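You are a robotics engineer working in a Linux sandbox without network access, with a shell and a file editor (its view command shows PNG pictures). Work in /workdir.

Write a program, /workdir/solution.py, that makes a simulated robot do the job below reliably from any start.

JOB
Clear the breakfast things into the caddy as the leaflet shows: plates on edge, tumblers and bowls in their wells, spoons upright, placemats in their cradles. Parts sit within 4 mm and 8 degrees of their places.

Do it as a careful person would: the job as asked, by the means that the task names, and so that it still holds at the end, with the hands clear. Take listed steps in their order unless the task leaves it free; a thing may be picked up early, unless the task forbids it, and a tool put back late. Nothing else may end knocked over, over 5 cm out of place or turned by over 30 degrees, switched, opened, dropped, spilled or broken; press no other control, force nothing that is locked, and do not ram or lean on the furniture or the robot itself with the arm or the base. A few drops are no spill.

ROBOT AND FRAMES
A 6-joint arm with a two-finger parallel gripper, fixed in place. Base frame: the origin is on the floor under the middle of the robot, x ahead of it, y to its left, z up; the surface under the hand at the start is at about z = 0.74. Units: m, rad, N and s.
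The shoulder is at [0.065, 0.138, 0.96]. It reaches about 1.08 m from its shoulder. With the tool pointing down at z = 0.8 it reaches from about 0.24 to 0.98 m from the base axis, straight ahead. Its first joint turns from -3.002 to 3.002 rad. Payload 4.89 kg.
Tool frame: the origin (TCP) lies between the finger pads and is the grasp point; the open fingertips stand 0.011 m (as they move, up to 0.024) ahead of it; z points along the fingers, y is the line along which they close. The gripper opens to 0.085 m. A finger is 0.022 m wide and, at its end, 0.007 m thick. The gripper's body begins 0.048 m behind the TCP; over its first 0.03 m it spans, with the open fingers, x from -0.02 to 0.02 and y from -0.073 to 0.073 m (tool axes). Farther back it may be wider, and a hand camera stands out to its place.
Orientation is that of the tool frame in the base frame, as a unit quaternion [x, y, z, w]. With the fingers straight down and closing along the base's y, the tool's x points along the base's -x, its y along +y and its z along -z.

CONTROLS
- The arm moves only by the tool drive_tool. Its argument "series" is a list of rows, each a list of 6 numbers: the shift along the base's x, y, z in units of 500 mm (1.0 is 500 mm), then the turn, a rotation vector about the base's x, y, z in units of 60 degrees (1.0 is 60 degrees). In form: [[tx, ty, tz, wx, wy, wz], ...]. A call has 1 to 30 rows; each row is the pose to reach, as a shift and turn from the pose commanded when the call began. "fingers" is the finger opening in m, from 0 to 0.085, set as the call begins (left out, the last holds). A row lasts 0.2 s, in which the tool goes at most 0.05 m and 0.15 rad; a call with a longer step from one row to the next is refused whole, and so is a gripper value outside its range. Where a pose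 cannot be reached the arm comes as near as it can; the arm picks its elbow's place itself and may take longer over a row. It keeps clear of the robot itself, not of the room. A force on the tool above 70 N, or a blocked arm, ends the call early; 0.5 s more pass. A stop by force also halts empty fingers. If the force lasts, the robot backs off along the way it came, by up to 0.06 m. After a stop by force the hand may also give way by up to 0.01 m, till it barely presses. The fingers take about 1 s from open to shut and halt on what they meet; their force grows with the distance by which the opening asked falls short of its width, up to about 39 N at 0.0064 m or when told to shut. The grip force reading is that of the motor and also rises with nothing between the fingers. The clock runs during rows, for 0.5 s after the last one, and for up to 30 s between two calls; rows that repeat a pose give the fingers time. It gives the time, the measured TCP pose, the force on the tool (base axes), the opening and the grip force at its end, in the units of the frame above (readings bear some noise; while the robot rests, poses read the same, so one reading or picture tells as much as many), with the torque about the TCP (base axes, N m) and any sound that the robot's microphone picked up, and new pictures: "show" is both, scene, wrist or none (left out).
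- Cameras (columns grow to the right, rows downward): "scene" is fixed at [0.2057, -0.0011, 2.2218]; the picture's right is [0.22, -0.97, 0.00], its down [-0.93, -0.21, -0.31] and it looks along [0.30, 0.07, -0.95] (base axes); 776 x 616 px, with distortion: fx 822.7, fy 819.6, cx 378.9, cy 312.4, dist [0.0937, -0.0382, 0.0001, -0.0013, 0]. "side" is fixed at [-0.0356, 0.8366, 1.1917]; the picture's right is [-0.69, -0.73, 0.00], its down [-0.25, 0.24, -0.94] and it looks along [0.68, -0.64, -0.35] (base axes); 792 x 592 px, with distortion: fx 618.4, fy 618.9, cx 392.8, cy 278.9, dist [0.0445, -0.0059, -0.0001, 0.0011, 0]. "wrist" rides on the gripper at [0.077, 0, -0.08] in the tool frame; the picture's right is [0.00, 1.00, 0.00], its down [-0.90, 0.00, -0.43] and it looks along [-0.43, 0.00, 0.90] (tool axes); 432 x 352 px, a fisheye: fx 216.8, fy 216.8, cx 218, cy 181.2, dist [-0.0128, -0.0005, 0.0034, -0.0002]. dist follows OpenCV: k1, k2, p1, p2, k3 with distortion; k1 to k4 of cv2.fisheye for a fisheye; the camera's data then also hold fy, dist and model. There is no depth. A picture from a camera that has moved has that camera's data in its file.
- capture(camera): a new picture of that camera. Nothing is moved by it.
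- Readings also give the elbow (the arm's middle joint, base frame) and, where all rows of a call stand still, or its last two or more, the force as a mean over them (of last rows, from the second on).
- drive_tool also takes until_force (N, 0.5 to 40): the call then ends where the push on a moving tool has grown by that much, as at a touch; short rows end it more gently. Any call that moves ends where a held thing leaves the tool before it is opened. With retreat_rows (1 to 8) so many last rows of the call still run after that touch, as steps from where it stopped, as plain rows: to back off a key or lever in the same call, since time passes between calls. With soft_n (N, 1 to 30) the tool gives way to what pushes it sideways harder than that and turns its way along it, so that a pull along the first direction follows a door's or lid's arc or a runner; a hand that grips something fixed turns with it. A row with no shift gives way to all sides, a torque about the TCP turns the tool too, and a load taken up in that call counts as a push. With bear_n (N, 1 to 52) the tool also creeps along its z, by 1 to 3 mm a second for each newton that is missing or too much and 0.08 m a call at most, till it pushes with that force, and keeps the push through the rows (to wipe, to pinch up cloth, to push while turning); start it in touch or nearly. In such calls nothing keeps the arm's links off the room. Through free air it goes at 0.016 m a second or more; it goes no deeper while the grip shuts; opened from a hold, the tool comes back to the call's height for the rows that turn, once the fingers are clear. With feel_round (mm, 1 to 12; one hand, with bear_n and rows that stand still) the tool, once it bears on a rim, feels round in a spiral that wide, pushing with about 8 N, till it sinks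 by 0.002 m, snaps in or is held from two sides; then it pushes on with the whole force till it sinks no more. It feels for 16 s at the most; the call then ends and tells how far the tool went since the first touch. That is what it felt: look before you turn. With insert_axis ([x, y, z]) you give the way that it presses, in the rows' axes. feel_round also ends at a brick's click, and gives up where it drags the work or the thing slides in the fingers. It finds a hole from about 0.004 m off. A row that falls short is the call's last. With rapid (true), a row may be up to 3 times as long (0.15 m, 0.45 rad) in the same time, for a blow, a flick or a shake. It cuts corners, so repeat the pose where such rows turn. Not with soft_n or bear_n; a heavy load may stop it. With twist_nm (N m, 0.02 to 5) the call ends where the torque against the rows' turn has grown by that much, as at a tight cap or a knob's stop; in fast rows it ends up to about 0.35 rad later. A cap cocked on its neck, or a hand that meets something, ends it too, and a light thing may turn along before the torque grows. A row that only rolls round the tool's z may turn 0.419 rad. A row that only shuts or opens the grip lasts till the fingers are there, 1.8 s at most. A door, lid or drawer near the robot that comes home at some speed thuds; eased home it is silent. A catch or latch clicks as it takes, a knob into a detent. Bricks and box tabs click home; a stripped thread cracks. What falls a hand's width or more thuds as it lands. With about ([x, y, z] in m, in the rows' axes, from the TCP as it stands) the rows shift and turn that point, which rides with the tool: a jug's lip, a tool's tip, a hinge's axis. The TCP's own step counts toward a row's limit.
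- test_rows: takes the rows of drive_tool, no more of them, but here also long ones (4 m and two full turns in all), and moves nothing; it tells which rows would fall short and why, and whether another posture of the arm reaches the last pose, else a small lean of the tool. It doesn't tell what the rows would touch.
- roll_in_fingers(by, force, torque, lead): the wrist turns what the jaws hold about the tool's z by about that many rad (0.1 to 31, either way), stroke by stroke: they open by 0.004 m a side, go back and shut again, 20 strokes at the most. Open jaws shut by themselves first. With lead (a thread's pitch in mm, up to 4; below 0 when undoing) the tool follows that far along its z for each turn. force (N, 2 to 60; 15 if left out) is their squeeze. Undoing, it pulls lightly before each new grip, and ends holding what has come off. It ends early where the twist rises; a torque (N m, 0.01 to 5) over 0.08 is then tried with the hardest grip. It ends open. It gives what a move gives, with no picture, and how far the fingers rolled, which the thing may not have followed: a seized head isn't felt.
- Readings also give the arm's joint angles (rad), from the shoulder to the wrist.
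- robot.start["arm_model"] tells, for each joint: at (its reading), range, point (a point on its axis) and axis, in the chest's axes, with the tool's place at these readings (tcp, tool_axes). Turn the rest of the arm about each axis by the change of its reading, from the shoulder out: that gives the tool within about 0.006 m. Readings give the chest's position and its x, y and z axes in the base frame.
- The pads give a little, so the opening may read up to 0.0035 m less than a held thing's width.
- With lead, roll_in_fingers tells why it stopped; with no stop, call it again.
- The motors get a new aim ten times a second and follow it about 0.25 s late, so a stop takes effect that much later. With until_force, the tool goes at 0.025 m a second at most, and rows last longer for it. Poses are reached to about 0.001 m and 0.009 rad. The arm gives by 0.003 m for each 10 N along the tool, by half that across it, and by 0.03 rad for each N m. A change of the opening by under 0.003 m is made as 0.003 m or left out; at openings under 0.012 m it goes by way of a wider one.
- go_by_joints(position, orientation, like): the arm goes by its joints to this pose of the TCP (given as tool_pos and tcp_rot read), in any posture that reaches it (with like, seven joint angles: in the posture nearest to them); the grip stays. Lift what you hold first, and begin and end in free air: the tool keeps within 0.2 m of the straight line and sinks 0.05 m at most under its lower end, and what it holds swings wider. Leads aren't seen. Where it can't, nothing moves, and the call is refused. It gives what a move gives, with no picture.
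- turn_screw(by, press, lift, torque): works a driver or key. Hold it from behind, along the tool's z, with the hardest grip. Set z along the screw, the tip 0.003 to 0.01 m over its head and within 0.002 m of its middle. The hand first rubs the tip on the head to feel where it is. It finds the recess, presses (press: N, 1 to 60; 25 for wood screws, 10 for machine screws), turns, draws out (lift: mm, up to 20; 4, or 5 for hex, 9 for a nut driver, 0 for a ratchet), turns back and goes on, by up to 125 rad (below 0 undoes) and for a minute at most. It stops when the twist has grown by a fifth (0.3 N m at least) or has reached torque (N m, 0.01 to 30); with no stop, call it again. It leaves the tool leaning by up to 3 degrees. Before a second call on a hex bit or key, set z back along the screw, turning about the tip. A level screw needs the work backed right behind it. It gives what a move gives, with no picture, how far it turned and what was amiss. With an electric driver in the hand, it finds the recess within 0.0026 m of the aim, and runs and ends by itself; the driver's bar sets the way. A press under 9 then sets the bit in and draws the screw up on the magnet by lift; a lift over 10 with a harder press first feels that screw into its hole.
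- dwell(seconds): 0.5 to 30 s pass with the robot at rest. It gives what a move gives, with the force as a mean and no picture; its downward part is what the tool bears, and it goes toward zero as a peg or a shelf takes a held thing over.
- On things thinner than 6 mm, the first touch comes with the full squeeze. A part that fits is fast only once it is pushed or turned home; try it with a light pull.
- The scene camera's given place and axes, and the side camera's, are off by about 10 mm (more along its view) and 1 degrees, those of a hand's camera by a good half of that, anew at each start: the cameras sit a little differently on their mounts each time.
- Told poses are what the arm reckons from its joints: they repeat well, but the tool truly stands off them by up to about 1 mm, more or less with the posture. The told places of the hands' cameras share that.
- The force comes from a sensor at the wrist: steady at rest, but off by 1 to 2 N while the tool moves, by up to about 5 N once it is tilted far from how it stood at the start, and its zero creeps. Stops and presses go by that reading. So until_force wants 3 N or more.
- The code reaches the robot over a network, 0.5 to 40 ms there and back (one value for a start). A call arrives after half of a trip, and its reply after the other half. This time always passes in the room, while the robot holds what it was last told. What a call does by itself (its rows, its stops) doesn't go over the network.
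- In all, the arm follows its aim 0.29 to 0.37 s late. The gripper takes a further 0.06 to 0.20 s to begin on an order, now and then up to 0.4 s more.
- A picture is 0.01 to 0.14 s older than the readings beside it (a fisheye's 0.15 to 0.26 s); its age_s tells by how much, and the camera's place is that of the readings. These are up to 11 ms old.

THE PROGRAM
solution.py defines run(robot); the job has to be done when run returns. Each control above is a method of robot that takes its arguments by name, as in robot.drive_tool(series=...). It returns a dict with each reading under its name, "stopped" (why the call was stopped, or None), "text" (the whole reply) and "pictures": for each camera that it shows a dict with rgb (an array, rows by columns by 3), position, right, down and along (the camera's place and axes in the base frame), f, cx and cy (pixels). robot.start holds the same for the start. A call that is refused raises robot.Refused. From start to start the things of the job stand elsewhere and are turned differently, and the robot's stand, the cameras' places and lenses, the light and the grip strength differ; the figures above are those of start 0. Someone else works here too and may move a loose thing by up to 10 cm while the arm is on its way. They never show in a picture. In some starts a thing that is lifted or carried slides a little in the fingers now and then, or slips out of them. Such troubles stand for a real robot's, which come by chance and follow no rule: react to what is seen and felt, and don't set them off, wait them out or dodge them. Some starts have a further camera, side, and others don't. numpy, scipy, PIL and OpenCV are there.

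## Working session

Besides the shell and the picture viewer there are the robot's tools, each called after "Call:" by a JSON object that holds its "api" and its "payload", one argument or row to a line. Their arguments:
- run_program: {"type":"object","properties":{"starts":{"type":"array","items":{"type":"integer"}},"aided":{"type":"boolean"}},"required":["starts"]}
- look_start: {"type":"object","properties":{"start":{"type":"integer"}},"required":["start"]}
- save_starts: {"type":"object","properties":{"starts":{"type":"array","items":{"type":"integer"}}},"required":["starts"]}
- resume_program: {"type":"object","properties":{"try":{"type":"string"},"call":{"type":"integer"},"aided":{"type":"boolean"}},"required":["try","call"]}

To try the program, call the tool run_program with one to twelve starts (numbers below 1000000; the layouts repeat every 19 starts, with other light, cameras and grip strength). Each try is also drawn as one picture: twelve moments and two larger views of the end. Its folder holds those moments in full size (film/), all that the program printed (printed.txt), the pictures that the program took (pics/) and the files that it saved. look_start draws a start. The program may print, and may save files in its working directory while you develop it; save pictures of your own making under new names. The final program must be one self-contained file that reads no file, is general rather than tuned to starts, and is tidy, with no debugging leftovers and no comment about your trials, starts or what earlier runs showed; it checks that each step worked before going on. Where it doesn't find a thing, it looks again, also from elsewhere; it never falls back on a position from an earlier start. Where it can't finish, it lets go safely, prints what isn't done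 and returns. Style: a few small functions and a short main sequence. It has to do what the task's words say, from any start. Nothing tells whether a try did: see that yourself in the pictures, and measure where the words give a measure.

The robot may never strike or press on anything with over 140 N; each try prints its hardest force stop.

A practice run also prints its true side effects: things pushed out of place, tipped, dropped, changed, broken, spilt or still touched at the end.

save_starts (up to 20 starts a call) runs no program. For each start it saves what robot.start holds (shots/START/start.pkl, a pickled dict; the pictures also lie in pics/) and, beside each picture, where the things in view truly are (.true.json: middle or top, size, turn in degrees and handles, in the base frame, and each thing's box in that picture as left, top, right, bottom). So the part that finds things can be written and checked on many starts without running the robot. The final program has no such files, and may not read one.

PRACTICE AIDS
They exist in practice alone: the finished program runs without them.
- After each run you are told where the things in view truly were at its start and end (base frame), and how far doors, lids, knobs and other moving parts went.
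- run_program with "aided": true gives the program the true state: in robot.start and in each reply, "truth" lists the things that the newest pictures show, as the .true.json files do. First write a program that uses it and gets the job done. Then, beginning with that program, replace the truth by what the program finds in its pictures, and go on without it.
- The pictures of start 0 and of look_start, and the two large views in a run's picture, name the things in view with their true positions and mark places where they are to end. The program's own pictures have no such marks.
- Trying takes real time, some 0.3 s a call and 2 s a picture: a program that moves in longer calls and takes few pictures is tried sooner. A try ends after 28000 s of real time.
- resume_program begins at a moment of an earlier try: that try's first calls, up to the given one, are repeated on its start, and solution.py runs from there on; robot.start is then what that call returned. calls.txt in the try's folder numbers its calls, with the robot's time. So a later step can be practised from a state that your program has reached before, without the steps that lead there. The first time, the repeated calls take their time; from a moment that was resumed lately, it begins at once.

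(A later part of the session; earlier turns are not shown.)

```bash
cd /workdir && ls && ls dev runs && cat dev/build.sh && cat dev/p0_geom.py dev/p1_kin.py dev/p2_shapes.py
```

```text
dev
pics
runs
shots
solution.py
start0
v
dev:
base.py
build.sh
e1.py
e2.py
e3.py
fitm.py
harness.py
he14.npy
ld.py
m1.py
m2.py
m3.py
m4.py
p0_geom.py
p1_kin.py
p2_shapes.py
p3_vision.py
p4_hand.py
p5_job.py
t1.py
t2.py
t3.py
t4.py
vis.py

runs:
002_start14
003_start14
004_start0
004_start1
004_start2
004_start3
004_start4
004_start5
004_start6
004_start7
004_start8
004_start9
005_start11
005_start12
005_start13
005_start15
005_start17
006_start14
#!/bin/bash
cd /workdir/dev; cat p0_geom.py p1_kin.py p2_shapes.py p3_vision.py p4_hand.py p5_job.py $@ > ../solution.py; python3 -c "import ast;ast.parse(open('../solution.py').read())"
import cv2
import numpy as np
from scipy.optimize import least_squares
from scipy.spatial.transform import Rotation

TABLE = 0.74
X, Y, Z = np.eye(3)
DEG = np.pi / 180


# ---------------------------------------------------------------- poses (4 x 4 matrices)

def shift(x=0.0, y=0.0, z=0.0):
    pose = np.eye(4)
    pose[:3, 3] = x, y, z
    return pose


def turn(vector):
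    pose = np.eye(4)
    pose[:3, :3] = Rotation.from_rotvec(vector).as_matrix()
    return pose


def apply(pose, points):
    return np.asarray(points) @ pose[:3, :3].T + pose[:3, 3]


def rotvec(pose):
    return Rotation.from_matrix(pose[:3, :3]).as_rotvec()


def nudge(pose, six):
    """The pose, shifted and turned in its own axes."""
    return pose @ shift(*six[:3]) @ turn(six[3:6])


def unit(vectors):
    return vectors / (np.linalg.norm(vectors, axis=-1, keepdims=True) + 1e-12)


inv, norm = np.linalg.inv, np.linalg.norm
DOWN = turn(Y * np.pi)


# ---------------------------------------------------------------- the arm's build

SHOULDER = np.array([0.06, 0.0, 0.96])
UPPER_ARM, FOREARM, SIDE_STEP, WRIST_LINK, TOOL_LENGTH = 0.4246, 0.392, 0.134, 0.1, 0.242


def posture(tool):
    """For a tool pose: the angles (base, pitch, bend, roll) that orient it, the places of the
    arm's last housings, and how much reach is to spare (below zero: out of reach)."""
    wrist = tool[:3, 3] - TOOL_LENGTH * tool[:3, 2]
    x, y, _ = wrist - SHOULDER
    base = np.arctan2(y, x) - np.arcsin(SIDE_STEP / max(np.hypot(x, y), SIDE_STEP))
    local = turn(-Z * base) @ tool @ DOWN
    pitch, bend, roll = Rotation.from_matrix(local[:3, :3]).as_euler("YXZ")
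    side = turn(Z * base)[:3, 1]
    link = (turn(Z * base) @ turn(Y * pitch))[:3, 0]
    forearm_end = wrist - WRIST_LINK * link - SIDE_STEP * side
    stretch = norm(forearm_end - SHOULDER)
    spare = min(UPPER_ARM + FOREARM - 0.012 - stretch, stretch - 0.2,
                0.3 * (2.95 - abs(roll)), 0.3 * (1.36 - abs(bend)), 0.3 * (1.75 - abs(pitch)))
    aim = (forearm_end - SHOULDER) / stretch
    lift = np.arccos(np.clip((UPPER_ARM ** 2 + stretch ** 2 - FOREARM ** 2) / (2 * UPPER_ARM * stretch), -1, 1))
    elbow = SHOULDER + UPPER_ARM * (aim * np.cos(lift) + np.cross(aim, side) * np.sin(lift))
    housings = [wrist, wrist - WRIST_LINK * link, *np.linspace(forearm_end, elbow, 5)[:3]]
    return np.array([base, pitch, bend, roll]), housings, spare


def fingertips(opening):
    """How far the fingertips stand ahead of the TCP."""
    return np.sqrt(0.05715 ** 2 - (opening / 2 - 0.0052) ** 2) - 0.0325


def balls(tool, opening):
    """Balls (x, y, z, radius) that cover the fingers, the hand, its camera and the forearm."""
    tip, pad = fingertips(opening), opening / 2
    hand = [(0, 0, z, 0.045) for z in (-0.095, -0.13, -0.165)] + [(0.085, 0, -0.088, 0.026), (-0.04, 0, -0.1, 0.025)]
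    for s in (-1, 1):
        hand += [(x, s * (pad + 0.002), tip - back, 0.005) for x in (-0.006, 0.006) for back in (0.005, 0.015)]
        hand += [(0, s * (pad + 0.004), tip - 0.028, 0.012), (0, s * (pad + 0.011), tip - 0.046, 0.017),
                 (0, s * (0.047 + 0.17 * pad), -0.045 - 0.5 * pad, 0.019), (0, s * (0.025 + 0.6 * pad), -0.035, 0.019)]
    hand = np.array(hand)
    return np.vstack([np.c_[apply(tool, hand[:, :3]), hand[:, 3]], np.c_[posture(tool)[1], np.full(5, 0.065)]])


def clearance(tool, opening, things, cargo=np.zeros((0, 3)), lifts=0.0):
    """The least gap from the arm and its cargo (points, tool axes) to the things and the table,
    with the tool raised by each of the lifts. The fingers themselves may near the table."""
    covers = np.vstack([balls(tool, opening), np.c_[apply(tool, cargo), np.zeros(len(cargo))]])
    middles, radii = covers[:, :3] + np.multiply.outer(lifts, Z)[..., None, :], covers[:, 3]
    near = [t for t in things if norm(covers[:, :2] - t.pose[:2, 3], axis=1).min() < 0.31]
    over_table = np.where((radii > 0) & (radii < 0.018), np.inf, middles[..., 2] - TABLE)
    return (np.minimum(distance(near, middles), over_table) - radii).min(-1)


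# ---------------------------------------------------------------- the things' shapes
# An outline is a table of rows: point, outward normal, tint. The tint weighs the logarithms
# of red, green and blue so that their sum is higher inside the outline than outside.

STEEL, RED, WOOD = np.array([-0.7, 0, 1.0]), np.array([1.0, -1, 0]), np.array([0, 1.3, -0.3])
CANE, PAPER = np.array([1.5, 0, -0.5]), np.array([0, 0, 1.0])


def line(start, end, normal, tint, step=0.005):
    count = max(2, int(norm(np.subtract(end, start)) / step))
    points = np.linspace(start, end, 2 * count + 1)[1::2]
    return np.hstack([points, np.tile([*normal, *tint], (count, 1))])


def oblong(x0, x1, y0, y1, z, tint, step=0.005):
    corners = [(x0, y0, z), (x1, y0, z), (x1, y1, z), (x0, y1, z), (x0, y0, z)]
    return np.vstack([line(a, b, n, tint, step) for a, b, n in zip(corners, corners[1:], (-Y, X, Y, -X))])


def oval(x, y, z, radii, tint, count=48):
    angles = np.arange(count) * 2 * np.pi / count
    rays, radii = np.c_[np.cos(angles), np.sin(angles), 0 * angles], np.r_[radii * np.ones(2), 1]
    return np.hstack([rays * radii + (x, y, z), unit(rays / radii), np.tile(tint, (count, 1))])


def block(x0, x1, y0, y1, z0, z1, rounding=0.0):
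    """A solid: middle, half sizes, and the radius of its upright corners."""
    return [(x0 + x1) / 2, (y0 + y1) / 2, (z0 + z1) / 2, (x1 - x0) / 2, (y1 - y0) / 2, (z1 - z0) / 2, rounding]


def drum(radius, z0, z1):
    return block(-radius, radius, -radius, radius, z0, z1, radius)


# The caddy's axes: x to the right and y to the back, as in the leaflet's view from above.
BOARD = 0.010
WELLS_X, HOLES_X, HOLES_Y = (0.0575, 0.1363), (-0.1245, -0.0445), 0.0071
CADDY_BLOCKS = [(-0.18, 0.18, -0.132, 0.132, 0, BOARD), (0.015, 0.1792, -0.0256, 0.1305, 0, 0.034),
                (-0.15, -0.02, -0.0096, 0.0244, 0, 0.05), (-0.1565, -0.1455, -0.131, -0.028, 0, 0.034),
                (0.1458, 0.1568, -0.131, -0.028, 0, 0.034)]
CADDY_BLOCKS += [(x - 0.0097, x + 0.0097, *ys, 0, 0.03) for x in (-0.1, 0.1003)
                 for ys in ((-0.1312, -0.1256), (-0.0857, -0.0739), (-0.0337, -0.028))]
RACK = (-0.18, 0.01, 0.0545, 0.126, 0, 0.088)

OUTLINES = {
    "caddy": np.vstack([oblong(*b[:4], b[5], WOOD) for b in CADDY_BLOCKS]
                       + [oval(x, y, 0.034, r, -WOOD) for x in WELLS_X for y, r in ((0.094, 0.0261), (0.016, 0.0342))]
                       + [oval(x, HOLES_Y, 0.05, 0.0074, -WOOD, 16) for x in HOLES_X]),
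    "leaflet": np.vstack([line((-0.21, -0.095, 0), (0.21, -0.095, 0), -Y, PAPER, 0.01)]
                         + [line((0.21 * s, -0.095 + 0.6 * z - 0.015, z), (0.21 * s, -0.095 + 0.6 * z + 0.015, z), X * s, PAPER, 0.003)
                            for s in (-1, 1) for z in (0.02, 0.05, 0.085)]),
    "plate": oval(0, 0, 0.0195, 0.09, STEEL, 96),
    "tumbler": oval(0, 0, 0.0845, 0.029, STEEL),
    "bowl": oval(0, 0, 0.0375, 0.037, STEEL),
    "spoon": np.vstack([oblong(-0.0725, 0.0115, -0.006, 0.006, 0, RED, 0.002), oval(0.0515, 0, 0, (0.021, 0.0135), STEEL, 32)]),
    "placemat": np.vstack([line((-0.125, 0.0175 * s, 0), (0.125, 0.0175 * s, 0), Y * s, CANE) for s in (-1, 1)]
                          + [line((x * s, -0.007, 0.017), (x * s, 0.007, 0.017), X * s * side, -STEEL, 0.0015)
                             for s in (-1, 1) for x, side in ((0.005, -1), (0.126, 1))]),
}
SOLIDS = {
    "caddy": [block(*b) for b in CADDY_BLOCKS + [RACK]],
    "leaflet": [block(-0.215, 0.215, -0.1 + 0.6 * z, 0.1, z, z + 0.03) for z in np.arange(0, 0.26, 0.03)],
    "plate": [drum(0.09, 0, 0.02)],
    "tumbler": [drum(0.029, 0, 0.085)],
    "bowl": [drum(0.037, 0, 0.038)],
    "spoon": [block(-0.0725, 0.03, -0.006, 0.006, -0.006, 0.006), block(0.03, 0.0725, -0.0135, 0.0135, -0.004, 0.004)],
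    "placemat": [block(-0.14, 0.14, -y, y, -z, z) for y, z in ((0.0175, 0.008), (0.0135, 0.0135), (0.008, 0.0175))],
}
RESTING_HEIGHT = {"spoon": 0.006, "placemat": 0.0175}
YAWS = {"caddy": np.arange(0, 360, 3), "leaflet": np.arange(-130, -49, 3),
        "spoon": np.arange(0, 360, 5), "placemat": np.arange(0, 180, 3)}


class Thing:
    def __init__(self, kind, pose):
        self.kind, self.pose = kind, pose


def distance(things, points):
    """How far each point is from the nearest of these things (below zero: inside one)."""
    nearest = np.full(points.shape[:-1], np.inf)
    for thing in things:
        solids = np.array(SOLIDS[thing.kind])
        out = np.abs(apply(inv(thing.pose), points)[..., None, :] - solids[:, :3]) - solids[:, 3:6]
        flat = out[..., :2] + solids[:, 6:]
        flat = norm(np.maximum(flat, 0), axis=-1) + np.minimum(flat.max(-1), 0) - solids[:, 6]
        apart = np.hypot(np.maximum(flat, 0), np.maximum(out[..., 2], 0)) + np.minimum(np.maximum(flat, out[..., 2]), 0)
        nearest = np.minimum(nearest, apart.min(-1))
    return nearest
```

```bash
cd /workdir && cat dev/p3_vision.py dev/p4_hand.py
```

```text
# ---------------------------------------------------------------- seeing

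class View:
    """A picture of the hand camera. `mount` corrects the camera's told place."""

    def __init__(self, picture, opening, mount):
        self.lens, self.opening, self.mount = picture, opening, mount
        self.told = shift(*picture["position"])
        self.told[:3, :3] = np.column_stack([picture["right"], picture["down"], picture["along"]])
        self.rgb = cv2.GaussianBlur(picture["rgb"].astype(np.float32), (0, 0), 0.6) + 8

    @property
    def camera(self):
        return nudge(self.told, self.mount)

    def project(self, points):
        lens, local = self.lens, apply(inv(self.camera), points)
        angle = np.arctan2(norm(local[..., :2], axis=-1), local[..., 2])[..., None]
        angle = angle * np.polyval([*lens["dist"][::-1], 1], np.minimum(angle, 1.3) ** 2)
        return unit(local[..., :2]) * angle * (lens["f"], lens["fy"]) + (lens["cx"], lens["cy"])

    def shows(self, pixels):
        """Which pixels lie in the picture and off the gripper."""
        across, row = np.abs(pixels[..., 0] - self.lens["cx"]), pixels[..., 1]
        aside = across - 930 * self.opening
        gripper = (aside > -6) & (row > 203 + 130 * self.opening + 0.5 * np.maximum(aside - 25, 0))
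        inside = (across < 208) & (np.hypot(across, row - self.lens["cy"]) < 215) & (row > 4) & (row < 325)
        return inside & ~gripper

    def colours(self, pixels):
        pixels = pixels.astype(np.float32)
        return cv2.remap(self.rgb, pixels[..., 0], pixels[..., 1], cv2.INTER_CUBIC, borderMode=cv2.BORDER_REPLICATE)


def slopes(views, grid, tint):
    """The direction in which the tint rises on a level grid of points, averaged over the views."""
    total, weights = 0, 0
    for view in views:
        pixels = view.project(grid)
        ray = view.camera[:3, 3] - grid
        weight = view.shows(pixels) * unit(ray)[..., 2] / (ray ** 2).sum(-1)
        level = cv2.GaussianBlur(np.log(np.maximum(view.colours(pixels), 4)) @ tint, (0, 0), 1.0)
        slope = np.dstack(np.gradient(level))
        total = total + weight[..., None] * slope / np.maximum(norm(slope, axis=-1, keepdims=True), 0.07)
        weights = weights + weight
    return total / np.maximum(weights, 1e-6)[..., None]


def search(views, kind, middle, reach, cell=0.003, rest=TABLE):
    """Poses near `middle` in which the kind's outline matches the views, the best first, with scores."""
    outline = OUTLINES[kind]
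    half = int(norm(outline[:, :2], axis=1).max() / cell) + 2
    xs, ys = (m + cell * np.arange(-int(r / cell) - half, int(r / cell) + half + 1) for m, r in zip(middle, reach))
    grid = np.dstack(np.meshgrid(xs, ys, [rest + RESTING_HEIGHT.get(kind, 0)], indexing="ij")).reshape(len(xs), len(ys), 3)
    layers, layer_of = np.unique(outline[:, [2, 6, 7, 8]], axis=0, return_inverse=True)
    fields = [slopes(views, grid + layer[0] * Z, layer[1:]).astype(np.float32) for layer in layers]
    yaws, scores = YAWS.get(kind, [0]), []
    for yaw in yaws:
        spin = turn(Z * yaw * DEG)
        cells = np.round(apply(spin, outline[:, :3])[:, :2] / cell).astype(int) + half
        kernels = np.zeros((len(layers), 2 * half + 1, 2 * half + 1, 2), np.float32)
        np.add.at(kernels, (layer_of.ravel(), *cells.T), -apply(spin, outline[:, 3:6])[:, :2] / len(outline))
        scores.append(sum(cv2.matchTemplate(f, k, cv2.TM_CCORR) for f, k in zip(fields, kernels)))
    best = np.max(scores, 0)
    peaks = np.argwhere(best == cv2.dilate(best, np.ones((15, 15), np.uint8)))
    peaks = sorted(map(tuple, peaks), key=lambda at: -best[at])[:12]
    return [(best[i, j], shift(*grid[i + half, j + half]) @ turn(Z * DEG * yaws[np.argmax([s[i, j] for s in scores])]))
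            for i, j in peaks]


def edges(view, outline, pose, reach, screens):
    """Looks across the outline for its edges: model points, pixels found, normals, weights."""
    points = apply(pose, outline[:, :3])
    normals = outline[:, 3:6] @ pose[:3, :3].T
    pixels = view.project(points)
    along = unit(view.project(points + 1e-4 * np.cross(pose[:3, 2], normals)) - pixels)
    across = along[:, ::-1] * (1, -1)
    across *= np.sign(((view.project(points + 1e-4 * normals) - pixels) * across).sum(1))[:, None]
    sight = points[:, None] + unit(view.camera[:3, 3] - points)[:, None] * np.arange(0.004, 0.13, 0.006)[:, None]
    visible = view.shows(pixels) & (distance(screens, sight).min(1) > -0.001)
    steps = np.arange(-reach - 1, reach + 1.01, 0.25)
    colours = np.mean([view.colours((pixels + k * along)[:, None] + steps[:, None] * across[:, None])
                       for k in (-1.5, 0, 1.5)], 0)
    level = (colours / colours.mean(1, keepdims=True) * outline[:, None, 6:]).sum(-1)
    drop, steps = level[:, :-6] - level[:, 6:], steps[3:-3]
    before, here, after = drop[:, :-2], drop[:, 1:-1], drop[:, 2:]
    merit = here * ((here >= before) & (here > after)) * np.exp(-0.5 * (steps[1:-1] / reach) ** 2)
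    at = np.arange(len(points)), merit.argmax(1)
    offset = steps[1:-1][at[1]] + 0.125 * (before - after)[at] / np.minimum((before - 2 * here + after)[at], -1e-6)
    good = visible & (merit[at] > 0.06)
    found = pixels + offset[:, None] * across
    return outline[good, :3], found[good], across[good], np.minimum(merit[at][good] / 0.25, 1), visible.sum()


def fit(views, kind, pose, leeway, screens=(), reaches=(6, 4, 2.5, 2), mount_leeway=None):
    """Draws the kind's outline onto the edges in the views. `leeway` is how far the pose may
    plausibly shift and turn, along and about its own axes. With `mount_leeway` the camera's
    mount is fitted too. Returns the pose and the share of the visible outline that matches."""
    mount, count = views[0].mount, 6 if mount_leeway is None else 12
    leeway = np.r_[leeway, mount_leeway if count == 12 else []] + 1e-9
    x = np.r_[np.zeros(6), mount][:count] / leeway

    def misses(x):
        mount[:count - 6] = (x * leeway)[6:]
        moved = nudge(pose, x * leeway)
        return np.concatenate([((view.project(apply(moved, points)) - pixels) * normals).sum(1) * weights
                               for view, (points, pixels, normals, weights, _) in zip(views, found)])

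    for reach in reaches:
        found = [edges(view, OUTLINES[kind], nudge(pose, x * leeway), reach, screens) for view in views]
        for _ in range(3):
            miss = misses(x)
            slope = np.array([misses(x + step) - miss for step in 1e-3 * np.eye(count)]) / 1e-3
            trust = slope / (1 + (miss / (reach / 4)) ** 2)
            x = x - np.linalg.solve(trust @ slope.T + np.eye(count), trust @ miss + x)
    share = (np.abs(misses(x)) < 1).sum() / max(sum(f[-1] for f in found), len(OUTLINES[kind]) / 4)
    return nudge(pose, x * leeway), share


ON_TABLE = (0.01, 0.01, 0, 0, 0, 0.1)


# ---------------------------------------------------------------- moving

class Setback(Exception):
    """A step did not work."""


def between(start, end, shares, pivot=np.eye(4)):
    """Poses on the way from start to end. The pivot (tool axes) goes straight, and the turn about
    the vertical goes the way round that the wrist allows."""
    swing = (posture(end)[0] - posture(start)[0])[[0, 3]].sum()
    rest = rotvec(turn(-Z * swing) @ end @ inv(start))
    a, b = start @ pivot, end @ pivot
    facing = shift(*-a[:3, 3]) @ a
    return [shift(*(a + t * (b - a))[:3, 3]) @ turn(Z * swing * t) @ turn(rest * t) @ facing @ inv(pivot) for t in shares]


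def within_reach(tool):
    """The pose, drawn in toward the shoulder if it lies a little too far out."""
    inward = unit((SHOULDER - tool[:3, 3]) * (1, 1, 0))
    nearer = (shift(*inward * d) @ tool for d in np.arange(0, 0.09, 0.01))
    return next((pose for pose in nearer if posture(pose)[2] > -0.002), tool)


def route(start, end, opening, things, load):
    """A low way from start to end that keeps the arm and its load clear of the things."""
    pivot = np.eye(4) if load is None else load.pose @ shift(*SOLIDS[load.kind][0][:3])
    cargo = np.zeros((0, 3)) if load is None else apply(load.pose, surface(load.kind))
    shares, lifts = np.linspace(0, 1, 25), np.arange(0, 0.35, 0.01)
    sideways = unit(np.cross(Z, (end @ pivot - start @ pivot)[:3, 3]))
    level, ways = between(start, end, shares, pivot), []
    for bow in (0,) if load is None else (0, -0.06, 0.06, -0.12, 0.12):
        path = [within_reach(shift(*sideways * bow * np.sin(np.pi * t)) @ pose) for t, pose in zip(shares, level)]
        gaps = np.array([clearance(pose, opening, things, cargo, lifts) for pose in path])
        wanted = np.minimum(np.minimum(gaps[0, 0] + 0.15 * shares, gaps[-1, 0] + 0.15 * (1 - shares)), 0.022)
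        rise = np.array([lifts[gap >= want - 0.002].min(initial=1) for gap, want in zip(gaps, np.maximum(wanted, 0))])
        rise = np.max([rise, np.r_[rise[1:], 0], np.r_[0, rise[:-1]]], 0)
        rise = np.minimum(np.maximum.accumulate(rise), np.maximum.accumulate(rise[::-1])[::-1])
        path = [within_reach(shift(z=up) @ pose) for up, pose in zip(rise, path)]
        if min(posture(pose)[2] for pose in path) > -0.015:
            ways.append((rise.mean() + 0.5 * rise.max() + 0.2 * abs(bow), path))
    if not ways:
        raise Setback("no clear way for the arm")
    return min(ways, key=lambda way: way[0])[1] + [end]


def surface(kind):
    """Points that span a thing's solids."""
    points = []
    for *middle, x, y, z, rounding in SOLIDS[kind]:
        rim = oval(0, 0, 0, x, Z, 20) if rounding else oblong(-x, x, -y, y, 0, Z, 0.015)
        points += [rim[:, :3] + middle + Z * h for h in (-z, 0, z)]
    return np.vstack(points)


class Hand:
    def __init__(self, robot):
        self.robot, self.mount = robot, np.zeros(6)
        self.note(robot.start)

    def note(self, reply):
        self.pose = shift(*reply["tool_pos"]) @ turn(Rotation.from_quat(reply["tcp_rot"]).as_rotvec())
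        self.opening, self.stopped = reply["width"], reply["stopped"]

    def follow(self, path, pace=0.035, **options):
        """Goes through the poses, at most `pace` metres a row. Tells whether it got to the end."""
        path = [self.pose] + path
        turns = [rotvec(b @ inv(a)) for a, b in zip(path, path[1:])]
        lengths = [max(norm((b - a)[:3, 3]), 0.3 * norm(w)) + 1e-9 for a, b, w in zip(path, path[1:], turns)]
        marks = np.r_[0, np.cumsum(lengths)]
        count = int(marks[-1] / pace) + 1
        poses = []
        for where in np.interp(np.arange(1, count + 1) / count, marks / marks[-1], np.arange(len(path))):
            i = min(int(where), len(turns) - 1)
            poses.append(turn(turns[i] * (where - i)) @ path[i])
            poses[-1][:3, 3] = (path[i] + (where - i) * (path[i + 1] - path[i]))[:3, 3]
        while poses:
            rows = [[*(pose - self.pose)[:3, 3] / 0.5, *rotvec(pose @ inv(self.pose)) / (60 * DEG)] for pose in poses[:25]]
            poses = poses[25:]
            self.note(self.robot.drive_tool(series=rows + rows[-1:], **options))
            if self.stopped:
                return False
        return True

    def move(self, goal, pace=0.02):
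        if not self.follow([goal], pace):
            raise Setback(self.stopped)

    def feel(self, goal, force=5.0, pace=0.002):
        """Creeps toward the goal until something pushes back. Returns how far short it ended."""
        self.follow([goal], pace, until_force=force)
        return norm((self.pose - goal)[:3, 3])

    def travel(self, goal, things, load=None):
        path = route(self.pose, goal, self.opening, things, load)
        if not self.follow(path, 0.04 if load is None else 0.025):
            raise Setback(self.stopped)

    def fingers(self, opening):
        self.note(self.robot.drive_tool(series=[[0.0] * 6] * 3, fingers=opening))

    def look(self):
        return View(self.robot.capture(camera="wrist")["pictures"]["wrist"], self.opening, self.mount)
```

```bash
cd /workdir && cat dev/p5_job.py dev/harness.py dev/ld.py dev/t4.py
```

```text
# ---------------------------------------------------------------- places and grips

ORDER = ("plate", "tumbler", "bowl", "spoon", "placemat")
PLACES = {  # in the caddy's axes, in the order of filling
    "plate": [shift(-0.085, y + 0.01, BOARD + 0.09) @ turn(X * 90 * DEG) for y in (0.1062, 0.0743)],
    "tumbler": [shift(x, 0.094, BOARD) for x in WELLS_X],
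    "bowl": [shift(x, 0.016, BOARD) for x in WELLS_X],
    "spoon": [shift(x, HOLES_Y, BOARD + 0.0725) @ turn(-Y * 90 * DEG) for x in HOLES_X],
    "placemat": [shift(0, y, BOARD + 0.0175) for y in (-0.0538, -0.1057)],
}
HOVER = {"plate": 0.09, "tumbler": 0.036, "bowl": 0.036, "spoon": 0.052, "placemat": 0.04}
OPENING = {"plate": 0.014, "tumbler": 0.078, "bowl": 0.085, "spoon": 0.026, "placemat": 0.055}
RELEASE = {"plate": 0.014, "tumbler": 0.068, "bowl": 0.083, "spoon": 0.022, "placemat": 0.043}
HELD_WIDTH = {"plate": 0.002, "tumbler": 0.057, "bowl": 0.073, "spoon": 0.012, "placemat": 0.035}


def spins(axis, degrees):
    return [turn(axis * d * DEG) for d in degrees]


ANY, BOTH = range(0, 360, 15), (0, 180)
PICK_SPINS = {"plate": spins(Z, ANY), "tumbler": spins(Z, ANY), "bowl": spins(Z, ANY),
              "spoon": spins(Z, [0]), "placemat": spins(Z, BOTH)}
PUT_SPINS = {**PICK_SPINS, "plate": spins(Z, [0]), "spoon": spins(X, ANY)}


def slanted(lean, roll=0):
    return DOWN @ turn(X * roll * DEG) @ turn(Y * lean * DEG)


def grips(kind):
    """The tool poses, in a thing's own axes, in which it may be held, each with its drawback."""
    tip = fingertips(HELD_WIDTH[kind])
    if kind == "plate":  # pinched by its flared wall
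        wall = shift(0, 0.0888, 0.02) @ turn(-X * 22 * DEG) @ DOWN @ shift(z=0.014 - tip)
        return [(wall @ flip, 0) for flip in spins(Z, BOTH)]
    if kind == "tumbler":
        return [(shift(z=0.075) @ slanted(-lean), lean) for lean in (0, 15, 30)]
    if kind == "bowl":
        return [(shift(z=0.038 - 0.0002 * lean) @ slanted(-lean) @ shift(z=0.015 - tip - 0.0004 * lean), lean) for lean in (0, 12, 24)]
    if kind == "spoon":  # slanted, so that the handle stands out toward the camera
        return [(shift(-0.004, 0, -0.005) @ slanted(40) @ shift(0.011, 0, -tip), 0)]
    return [(slanted(-lean) @ shift(z=0.011 - tip), lean) for lean in (0, 15, 30)]


def merit(tool, opening, things):
    """How good a tool pose is; below zero it is out of reach or touches something."""
    angles, _, spare = posture(tool)
    if spare < 0:
        return spare - 1
    gap = clearance(tool, opening, things)
    return gap - 0.001 if gap < 0.001 else min(gap, 0.02) + 0.4 * min(spare, 0.04) + 0.0005 * (np.pi - abs(angles[3]))


def backed(tool, by=0.07):
    return tool @ shift(z=-by)


def choose(thing, goals, holds, others):
    """The best way to take the thing and set it down: its spin, the grip and one of the goals."""
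    kind, options = thing.kind, []
    for grip, drawback in holds:
        takes = [(min(merit(backed(thing.pose @ s @ grip, by), OPENING[kind], others) for by in (0, 0.07)), s)
                 for s in PICK_SPINS[kind]]
        takes = [take for take in takes if take[0] > 0]
        for goal in goals if takes else []:
            put = min(merit(shift(z=up) @ backed(goal @ grip, by), RELEASE[kind], others)
                      for up, by in ((0.005, 0), (0, 0.04), (HOVER[kind], 0)))
            options += [(put + take - 0.0002 * drawback - 0.003 * norm(rotvec(goal @ inv(thing.pose @ spin))), spin, grip, goal)
                        for take, spin in takes if put > 0]
    return max(options, key=lambda option: option[0])[1:] if options else None


# ---------------------------------------------------------------- the job

def aimed_at(point, yaw, tilt=0, away=0.27):
    """A tool pose whose camera has the point in the free part of its picture."""
    facing = turn(Z * (np.arctan2(point[1], point[0]) + yaw * DEG)) @ turn(-Y * tilt * DEG) @ DOWN
    return shift(*point) @ facing @ shift(-0.077, 0, 0.08) @ shift(*away * np.array([0.35, 0, -0.937]))


def survey(hand):
    hand.fingers(0.085)
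    views = []
    for bearing, radius in ((-38, 0.55), (4, 0.5), (46, 0.55), (36, 0.83), (4, 0.83), (-30, 0.83)):
        hand.travel(turn(Z * bearing * DEG) @ shift(radius, 0, 1.1) @ DOWN, [])
        views.append(hand.look())
    return views


def find_caddy(hand, views, leaflet):
    caddy = Thing("caddy", search(views, "caddy", (0.7, 0.05), (0.35, 0.45), cell=0.004)[0][1])
    close = []
    for yaw, tilt in ((-160, 0), (-80, 0), (0, 20), (100, 0)):
        hand.travel(within_reach(aimed_at(caddy.pose[:3, 3] + 0.03 * Z, yaw, tilt)), [leaflet])
        close.append(hand.look())
    for seen, reaches in ((views, (4, 3)), (views + close, (8, 6, 4)), (views + close, (3, 2, 1.5))):
        caddy.pose, share = fit(seen, "caddy", caddy.pose, ON_TABLE, [caddy], reaches, (0.006,) * 3 + (0.012,) * 3)
    return caddy


def find_things(views, known):
    things = []
    for kind in ("plate", "placemat", "bowl", "spoon", "tumbler"):
        for score, pose in search(views, kind, (0.75, 0.05), (0.45, 0.78)):
            if sum(t.kind == kind for t in things) < 2 and distance(known + things, apply(pose, surface(kind))).min() > -0.004:
                things.append(Thing(kind, fit(views, kind, pose, ON_TABLE, reaches=(3, 2))[0]))
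    return things


IN_HAND = {"plate": (0.004, 0.004, 0.004, 0.05, 0.05, 0), "tumbler": (0.004, 0.004, 0.004, 0.05, 0.05, 0),
           "bowl": (0.004, 0.004, 0.004, 0.05, 0.05, 0), "spoon": (0.004, 0.001, 0.001, 0, 0.03, 0.01),
           "placemat": (0.004, 0.001, 0.001, 0, 0.03, 0.01)}


def stow(hand, thing, place, others):
    kind = thing.kind
    for _ in range(3):
        plan = choose(thing, [place @ s for s in PUT_SPINS[kind]], grips(kind), others)
        if plan is None:
            raise Setback("no grip")
        take, grip, put = plan
        hand.fingers(OPENING[kind])
        hand.travel(backed(thing.pose @ take @ grip), others + [thing])
        view = hand.look()
        score, pose = search([view], kind, thing.pose[:2, 3], (0.12, 0.12), cell=0.002)[0]
        pose, share = fit([view], kind, thing.pose if norm((pose - thing.pose)[:2, 3]) < 0.006 else pose, ON_TABLE, others)
        moved = norm((pose - thing.pose)[:3, 3])
        print("  seen", round(score, 2), round(share, 2), "moved", round(moved * 1000, 1))
        thing.pose = pose
        if moved < 0.006:
            break
    grasp = thing.pose @ take @ grip
    hand.move(backed(grasp, 0.04))
    short = hand.feel(grasp, 6, 0.004)
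    hand.fingers(0)
    print("  grasp short", round(short * 1000, 1), "width", hand.opening)
    load = Thing(kind, inv(hand.pose) @ thing.pose @ take)

    def held(tag):
        pose, share = fit([hand.look()], kind, hand.pose @ load.pose, IN_HAND[kind], reaches=(10, 6, 4, 2.5, 2))
        off = inv(hand.pose @ load.pose) @ pose
        print("  held", tag, round(share, 2), (off[:3, 3] * 1000).round(1), (rotvec(off) / DEG).round(1), hand.opening)
        return inv(hand.pose) @ pose

    held("table")
    hand.move(shift(z=0.025) @ hand.pose, 0.008)
    held("lifted")
    hand.travel(shift(z=HOVER[kind]) @ put @ inv(load.pose), others, load)
    load.pose = held("hover")
    goal = put @ inv(load.pose)
    hand.move(shift(z=HOVER[kind]) @ goal)
    held("hover2")
    short = hand.feel(shift(z=-0.002) @ goal)
    print("  put short", round(short * 1000, 1), hand.stopped)
    held("seated")
    hand.fingers(RELEASE[kind])
    hand.move(backed(hand.pose, 0.045), 0.008)
    thing.pose = place
    hand.look()


def run(robot):
    hand = Hand(robot)
    views = survey(hand)
    leaflet = Thing("leaflet", search(views, "leaflet", (0.95, 0.0), (0.3, 0.5))[0][1])
    caddy = find_caddy(hand, views, leaflet)
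    things = find_things(views, [caddy, leaflet])
    for kind in ORDER:
        for place, thing in zip(PLACES[kind], [t for t in things if t.kind == kind]):
            print(kind, thing.pose[:3, 3].round(3))
            try:
                stow(hand, thing, caddy.pose @ place, [caddy, leaflet] + [t for t in things if t is not thing])
            except Setback as why:
                print("  SETBACK", why)
                hand.look()
    hand.travel(aimed_at(caddy.pose[:3, 3] + 0.1 * Z, 0), things + [caddy, leaflet])
    hand.look()


# ======== development harness
import pickle as _pk, traceback as _tb
_run = run
class _Proxy:
    def __init__(s, robot): s._r = robot; s.start = robot.start; s.Refused = robot.Refused; s.log = []; s.n = 0; s.last = robot.start
    def __getattr__(s, name):
        f = getattr(s._r, name)
        def call(**k):
            s.n += 1
            r = f(**k)
            if name == 'capture':
                s.log.append(dict(n=s.n, pic=r['pictures'][k['camera']], tool_pos=s.last['tool_pos'], tcp_rot=s.last['tcp_rot'], width=s.last['width'], truth=r.get('truth'), mount=_H[-1].mount.copy() if _H else None))
                print('    [pic %d call %d]' % (len(s.log) - 1, s.n))
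            elif 'tool_pos' in r:
                s.last = r
                extra = [l for l in r['text'].split('\n') if l.split(':')[0] not in ('time_s', 'tool_pos', 'tcp_rot', 'force', 'mean force', 'wrist_torque', 'width', 'grasp_force', 'joint angles', 'elbow', "joints allow a turn about the tool's z of", 'chest position', 'chest axes')]
                if extra: print('    [call %d] %s F=%s w=%s' % (s.n, ' | '.join(extra), r['force'], r['width']))
            return r
        return call
_H = []
_init = Hand.__init__
def _init2(self, robot): _init(self, robot); _H.append(self)
Hand.__init__ = _init2
def run(robot):
    np.set_printoptions(suppress=True, linewidth=200)
    p = _Proxy(robot)
    import sys, io
    out = sys.stdout; sys.stdout = open('trace.txt', 'w', buffering=1)
    try: _run(p)
    except Exception: _tb.print_exc(file=sys.stdout); print('CRASH', file=out)
    finally:
        sys.stdout = out
        _pk.dump(p.log, open('log.pkl', 'wb'))
import pickle,glob,re,time,os,json
for f in ('p0_geom','p1_kin','p2_shapes','p3_vision','p4_hand','p5_job'): exec(open(f'/workdir/dev/{f}.py').read())
np.set_printoptions(precision=2,suppress=True,linewidth=170)
KIND={'clearing caddy':'caddy','breakfast plate':'plate','steel curry bowl':'bowl','steel tumbler':'tumbler','breakfast spoon':'spoon','rolled placemat':'placemat','leaflet':'leaflet'}
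def yaw(T): return np.degrees(np.arctan2(T[1,0],T[0,0]))
def draw(v,kind,pose,k=2,im=None,col=(0,255,0)):
    if im is None: im=cv2.resize((255*(v.lens['rgb'][:,:,::-1]/255)**.75).astype(np.uint8),None,fx=k,fy=k,interpolation=cv2.INTER_CUBIC)
    for u in v.project(apply(pose,OUTLINES[kind][:,:3])):
        if np.abs(u).max()<2000: cv2.circle(im,tuple(((u+.5)*k*8-4).round().astype(int)),6,col,-1,cv2.LINE_AA,3)
    return im
def mont(ims,n):
    ims=list(ims)
    while len(ims)%n: ims.append(np.zeros_like(ims[0]))
    return np.vstack([np.hstack(ims[i:i+n]) for i in range(0,len(ims),n)])
LEAF={0:(.998,.002,-85),1:(.979,-.137,-86),2:(1.003,-.209,-95),3:(1.103,-.152,-85),4:(1.057,-.067,-86),5:(.931,-.026,-86),6:(1.054,-.19,-90),7:(.941,-.077,-99),8:(.891,-.156,-93),9:(.862,-.247,-91),11:(.884,-.047,-99),12:(1.023,.01,-98),13:(1.1,-.105,-93),15:(.999,-.131,-90),17:(.945,-.053,-88),14:(.98,.014,-94),10:(.98,-.09,-88),16:(.94,-.05,-92),18:(.95,0,-93)}
def layout(s):
    T=[Thing(KIND[t['name']],shift(*t['centre'][:2],TABLE+RESTING_HEIGHT.get(KIND[t['name']],0))@turn(Z*t['yaw']*DEG)) for t in json.load(open(f'/workdir/shots/{s}/pics/000_scene.true.json'))['things'] if t['name']!='leaflet']
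    return T[0],Thing('leaflet',shift(*LEAF[s][:2],TABLE)@turn(Z*LEAF[s][2]*DEG)),T[1:]
exec(open('dev/ld.py').read())
import sys
for s in map(int,sys.argv[1:]):
    caddy,leaf,things=layout(s); cur=shift(.6,0,1.05)@DOWN; o=f'{s}:'; t0=time.time()
    for kind in ORDER:
        for place,th in zip(PLACES[kind],[t for t in things if t.kind==kind]):
            place=caddy.pose@place; others=[caddy,leaf]+[t for t in things if t is not th]; st='choose'
            try:
                take,grip,put=choose(th,[place@q for q in PUT_SPINS[kind]],grips(kind),others); g=th.pose@take@grip; st='go'
                route(cur,backed(g),OPENING[kind],others+[th],None); st='carry'
                load=Thing(kind,inv(grip)); p=route(shift(z=.025)@g,shift(z=HOVER[kind])@put@grip,HELD_WIDTH[kind],others,load)
                low=max(apply(q@load.pose,surface(kind))[:,2].min() for q in p)-TABLE
                o+=' %s %.0f/%.0f h%.0f'%(kind[:4],1000*clearance(g,OPENING[kind],others),1000*clearance(shift(z=.005)@put@grip,RELEASE[kind],others),low*1000)
                cur=backed(put@grip,.045)
            except (Setback,TypeError) as e: o+=f' {kind[:4]} **{st}**'
            th.pose=place
    print(o,'%.0fs'%(time.time()-t0))
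```

```bash
cd /workdir && dev/build.sh harness.py && wc solution.py
```

```text
  629  4110 30843 solution.py
```

Call:
{"api": "run_program", "payload": {
  "starts": [14],
  "aided": true
}}

```text
start 14: the program ran to its end; ended at 304 s after 177 calls; force stops 0; side effects: none; picture: runs/007_start14/film.png
truly, at the start (base frame, m): clearing caddy middle [0.658, 0.07, 0.784], turned -90.0 degrees; breakfast plate middle [0.557, 0.36, 0.75], turned 90.0 degrees; steel curry bowl middle [0.713, 0.348, 0.759], turned -85.0 degrees; steel tumbler middle [0.903, 0.305, 0.782], turned -118.0 degrees; breakfast spoon middle [0.805, 0.378, 0.746], turned 79.0 degrees; rolled placemat middle [0.663, 0.556, 0.757], turned 0.0 degrees; breakfast plate middle [0.575, -0.235, 0.75], turned -20.0 degrees; steel curry bowl middle [0.735, -0.185, 0.759], turned -90.0 degrees; steel tumbler middle [0.753, -0.293, 0.782], turned -89.0 degrees; breakfast spoon middle [0.825, -0.261, 0.746], turned -88.0 degrees; rolled placemat middle [0.61, -0.408, 0.757], turned 1.0 degrees; leaflet middle [0.98, 0.014, 0.873], turned -94.0 degrees
truly, at the end (base frame, m): clearing caddy middle [0.658, 0.07, 0.784], turned -90.0 degrees; breakfast plate middle [0.735, 0.155, 0.841], turned 88.0 degrees; steel curry bowl middle [0.674, 0.012, 0.771], turned -86.0 degrees; steel tumbler middle [0.753, 0.013, 0.794], turned -118.0 degrees; breakfast spoon middle [0.805, 0.378, 0.746], turned 79.0 degrees; rolled placemat middle [0.605, 0.069, 0.769], turned -90.0 degrees; breakfast plate middle [0.767, 0.155, 0.841], turned 82.0 degrees; steel curry bowl middle [0.674, -0.066, 0.771], turned -92.0 degrees; steel tumbler middle [0.753, -0.293, 0.782],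 turned -89.0 degrees; breakfast spoon middle [0.825, -0.261, 0.746], turned -88.0 degrees; rolled placemat middle [0.553, 0.069, 0.769], turned -90.0 degrees; leaflet middle [0.98, 0.014, 0.873], turned -94.0 degrees
```

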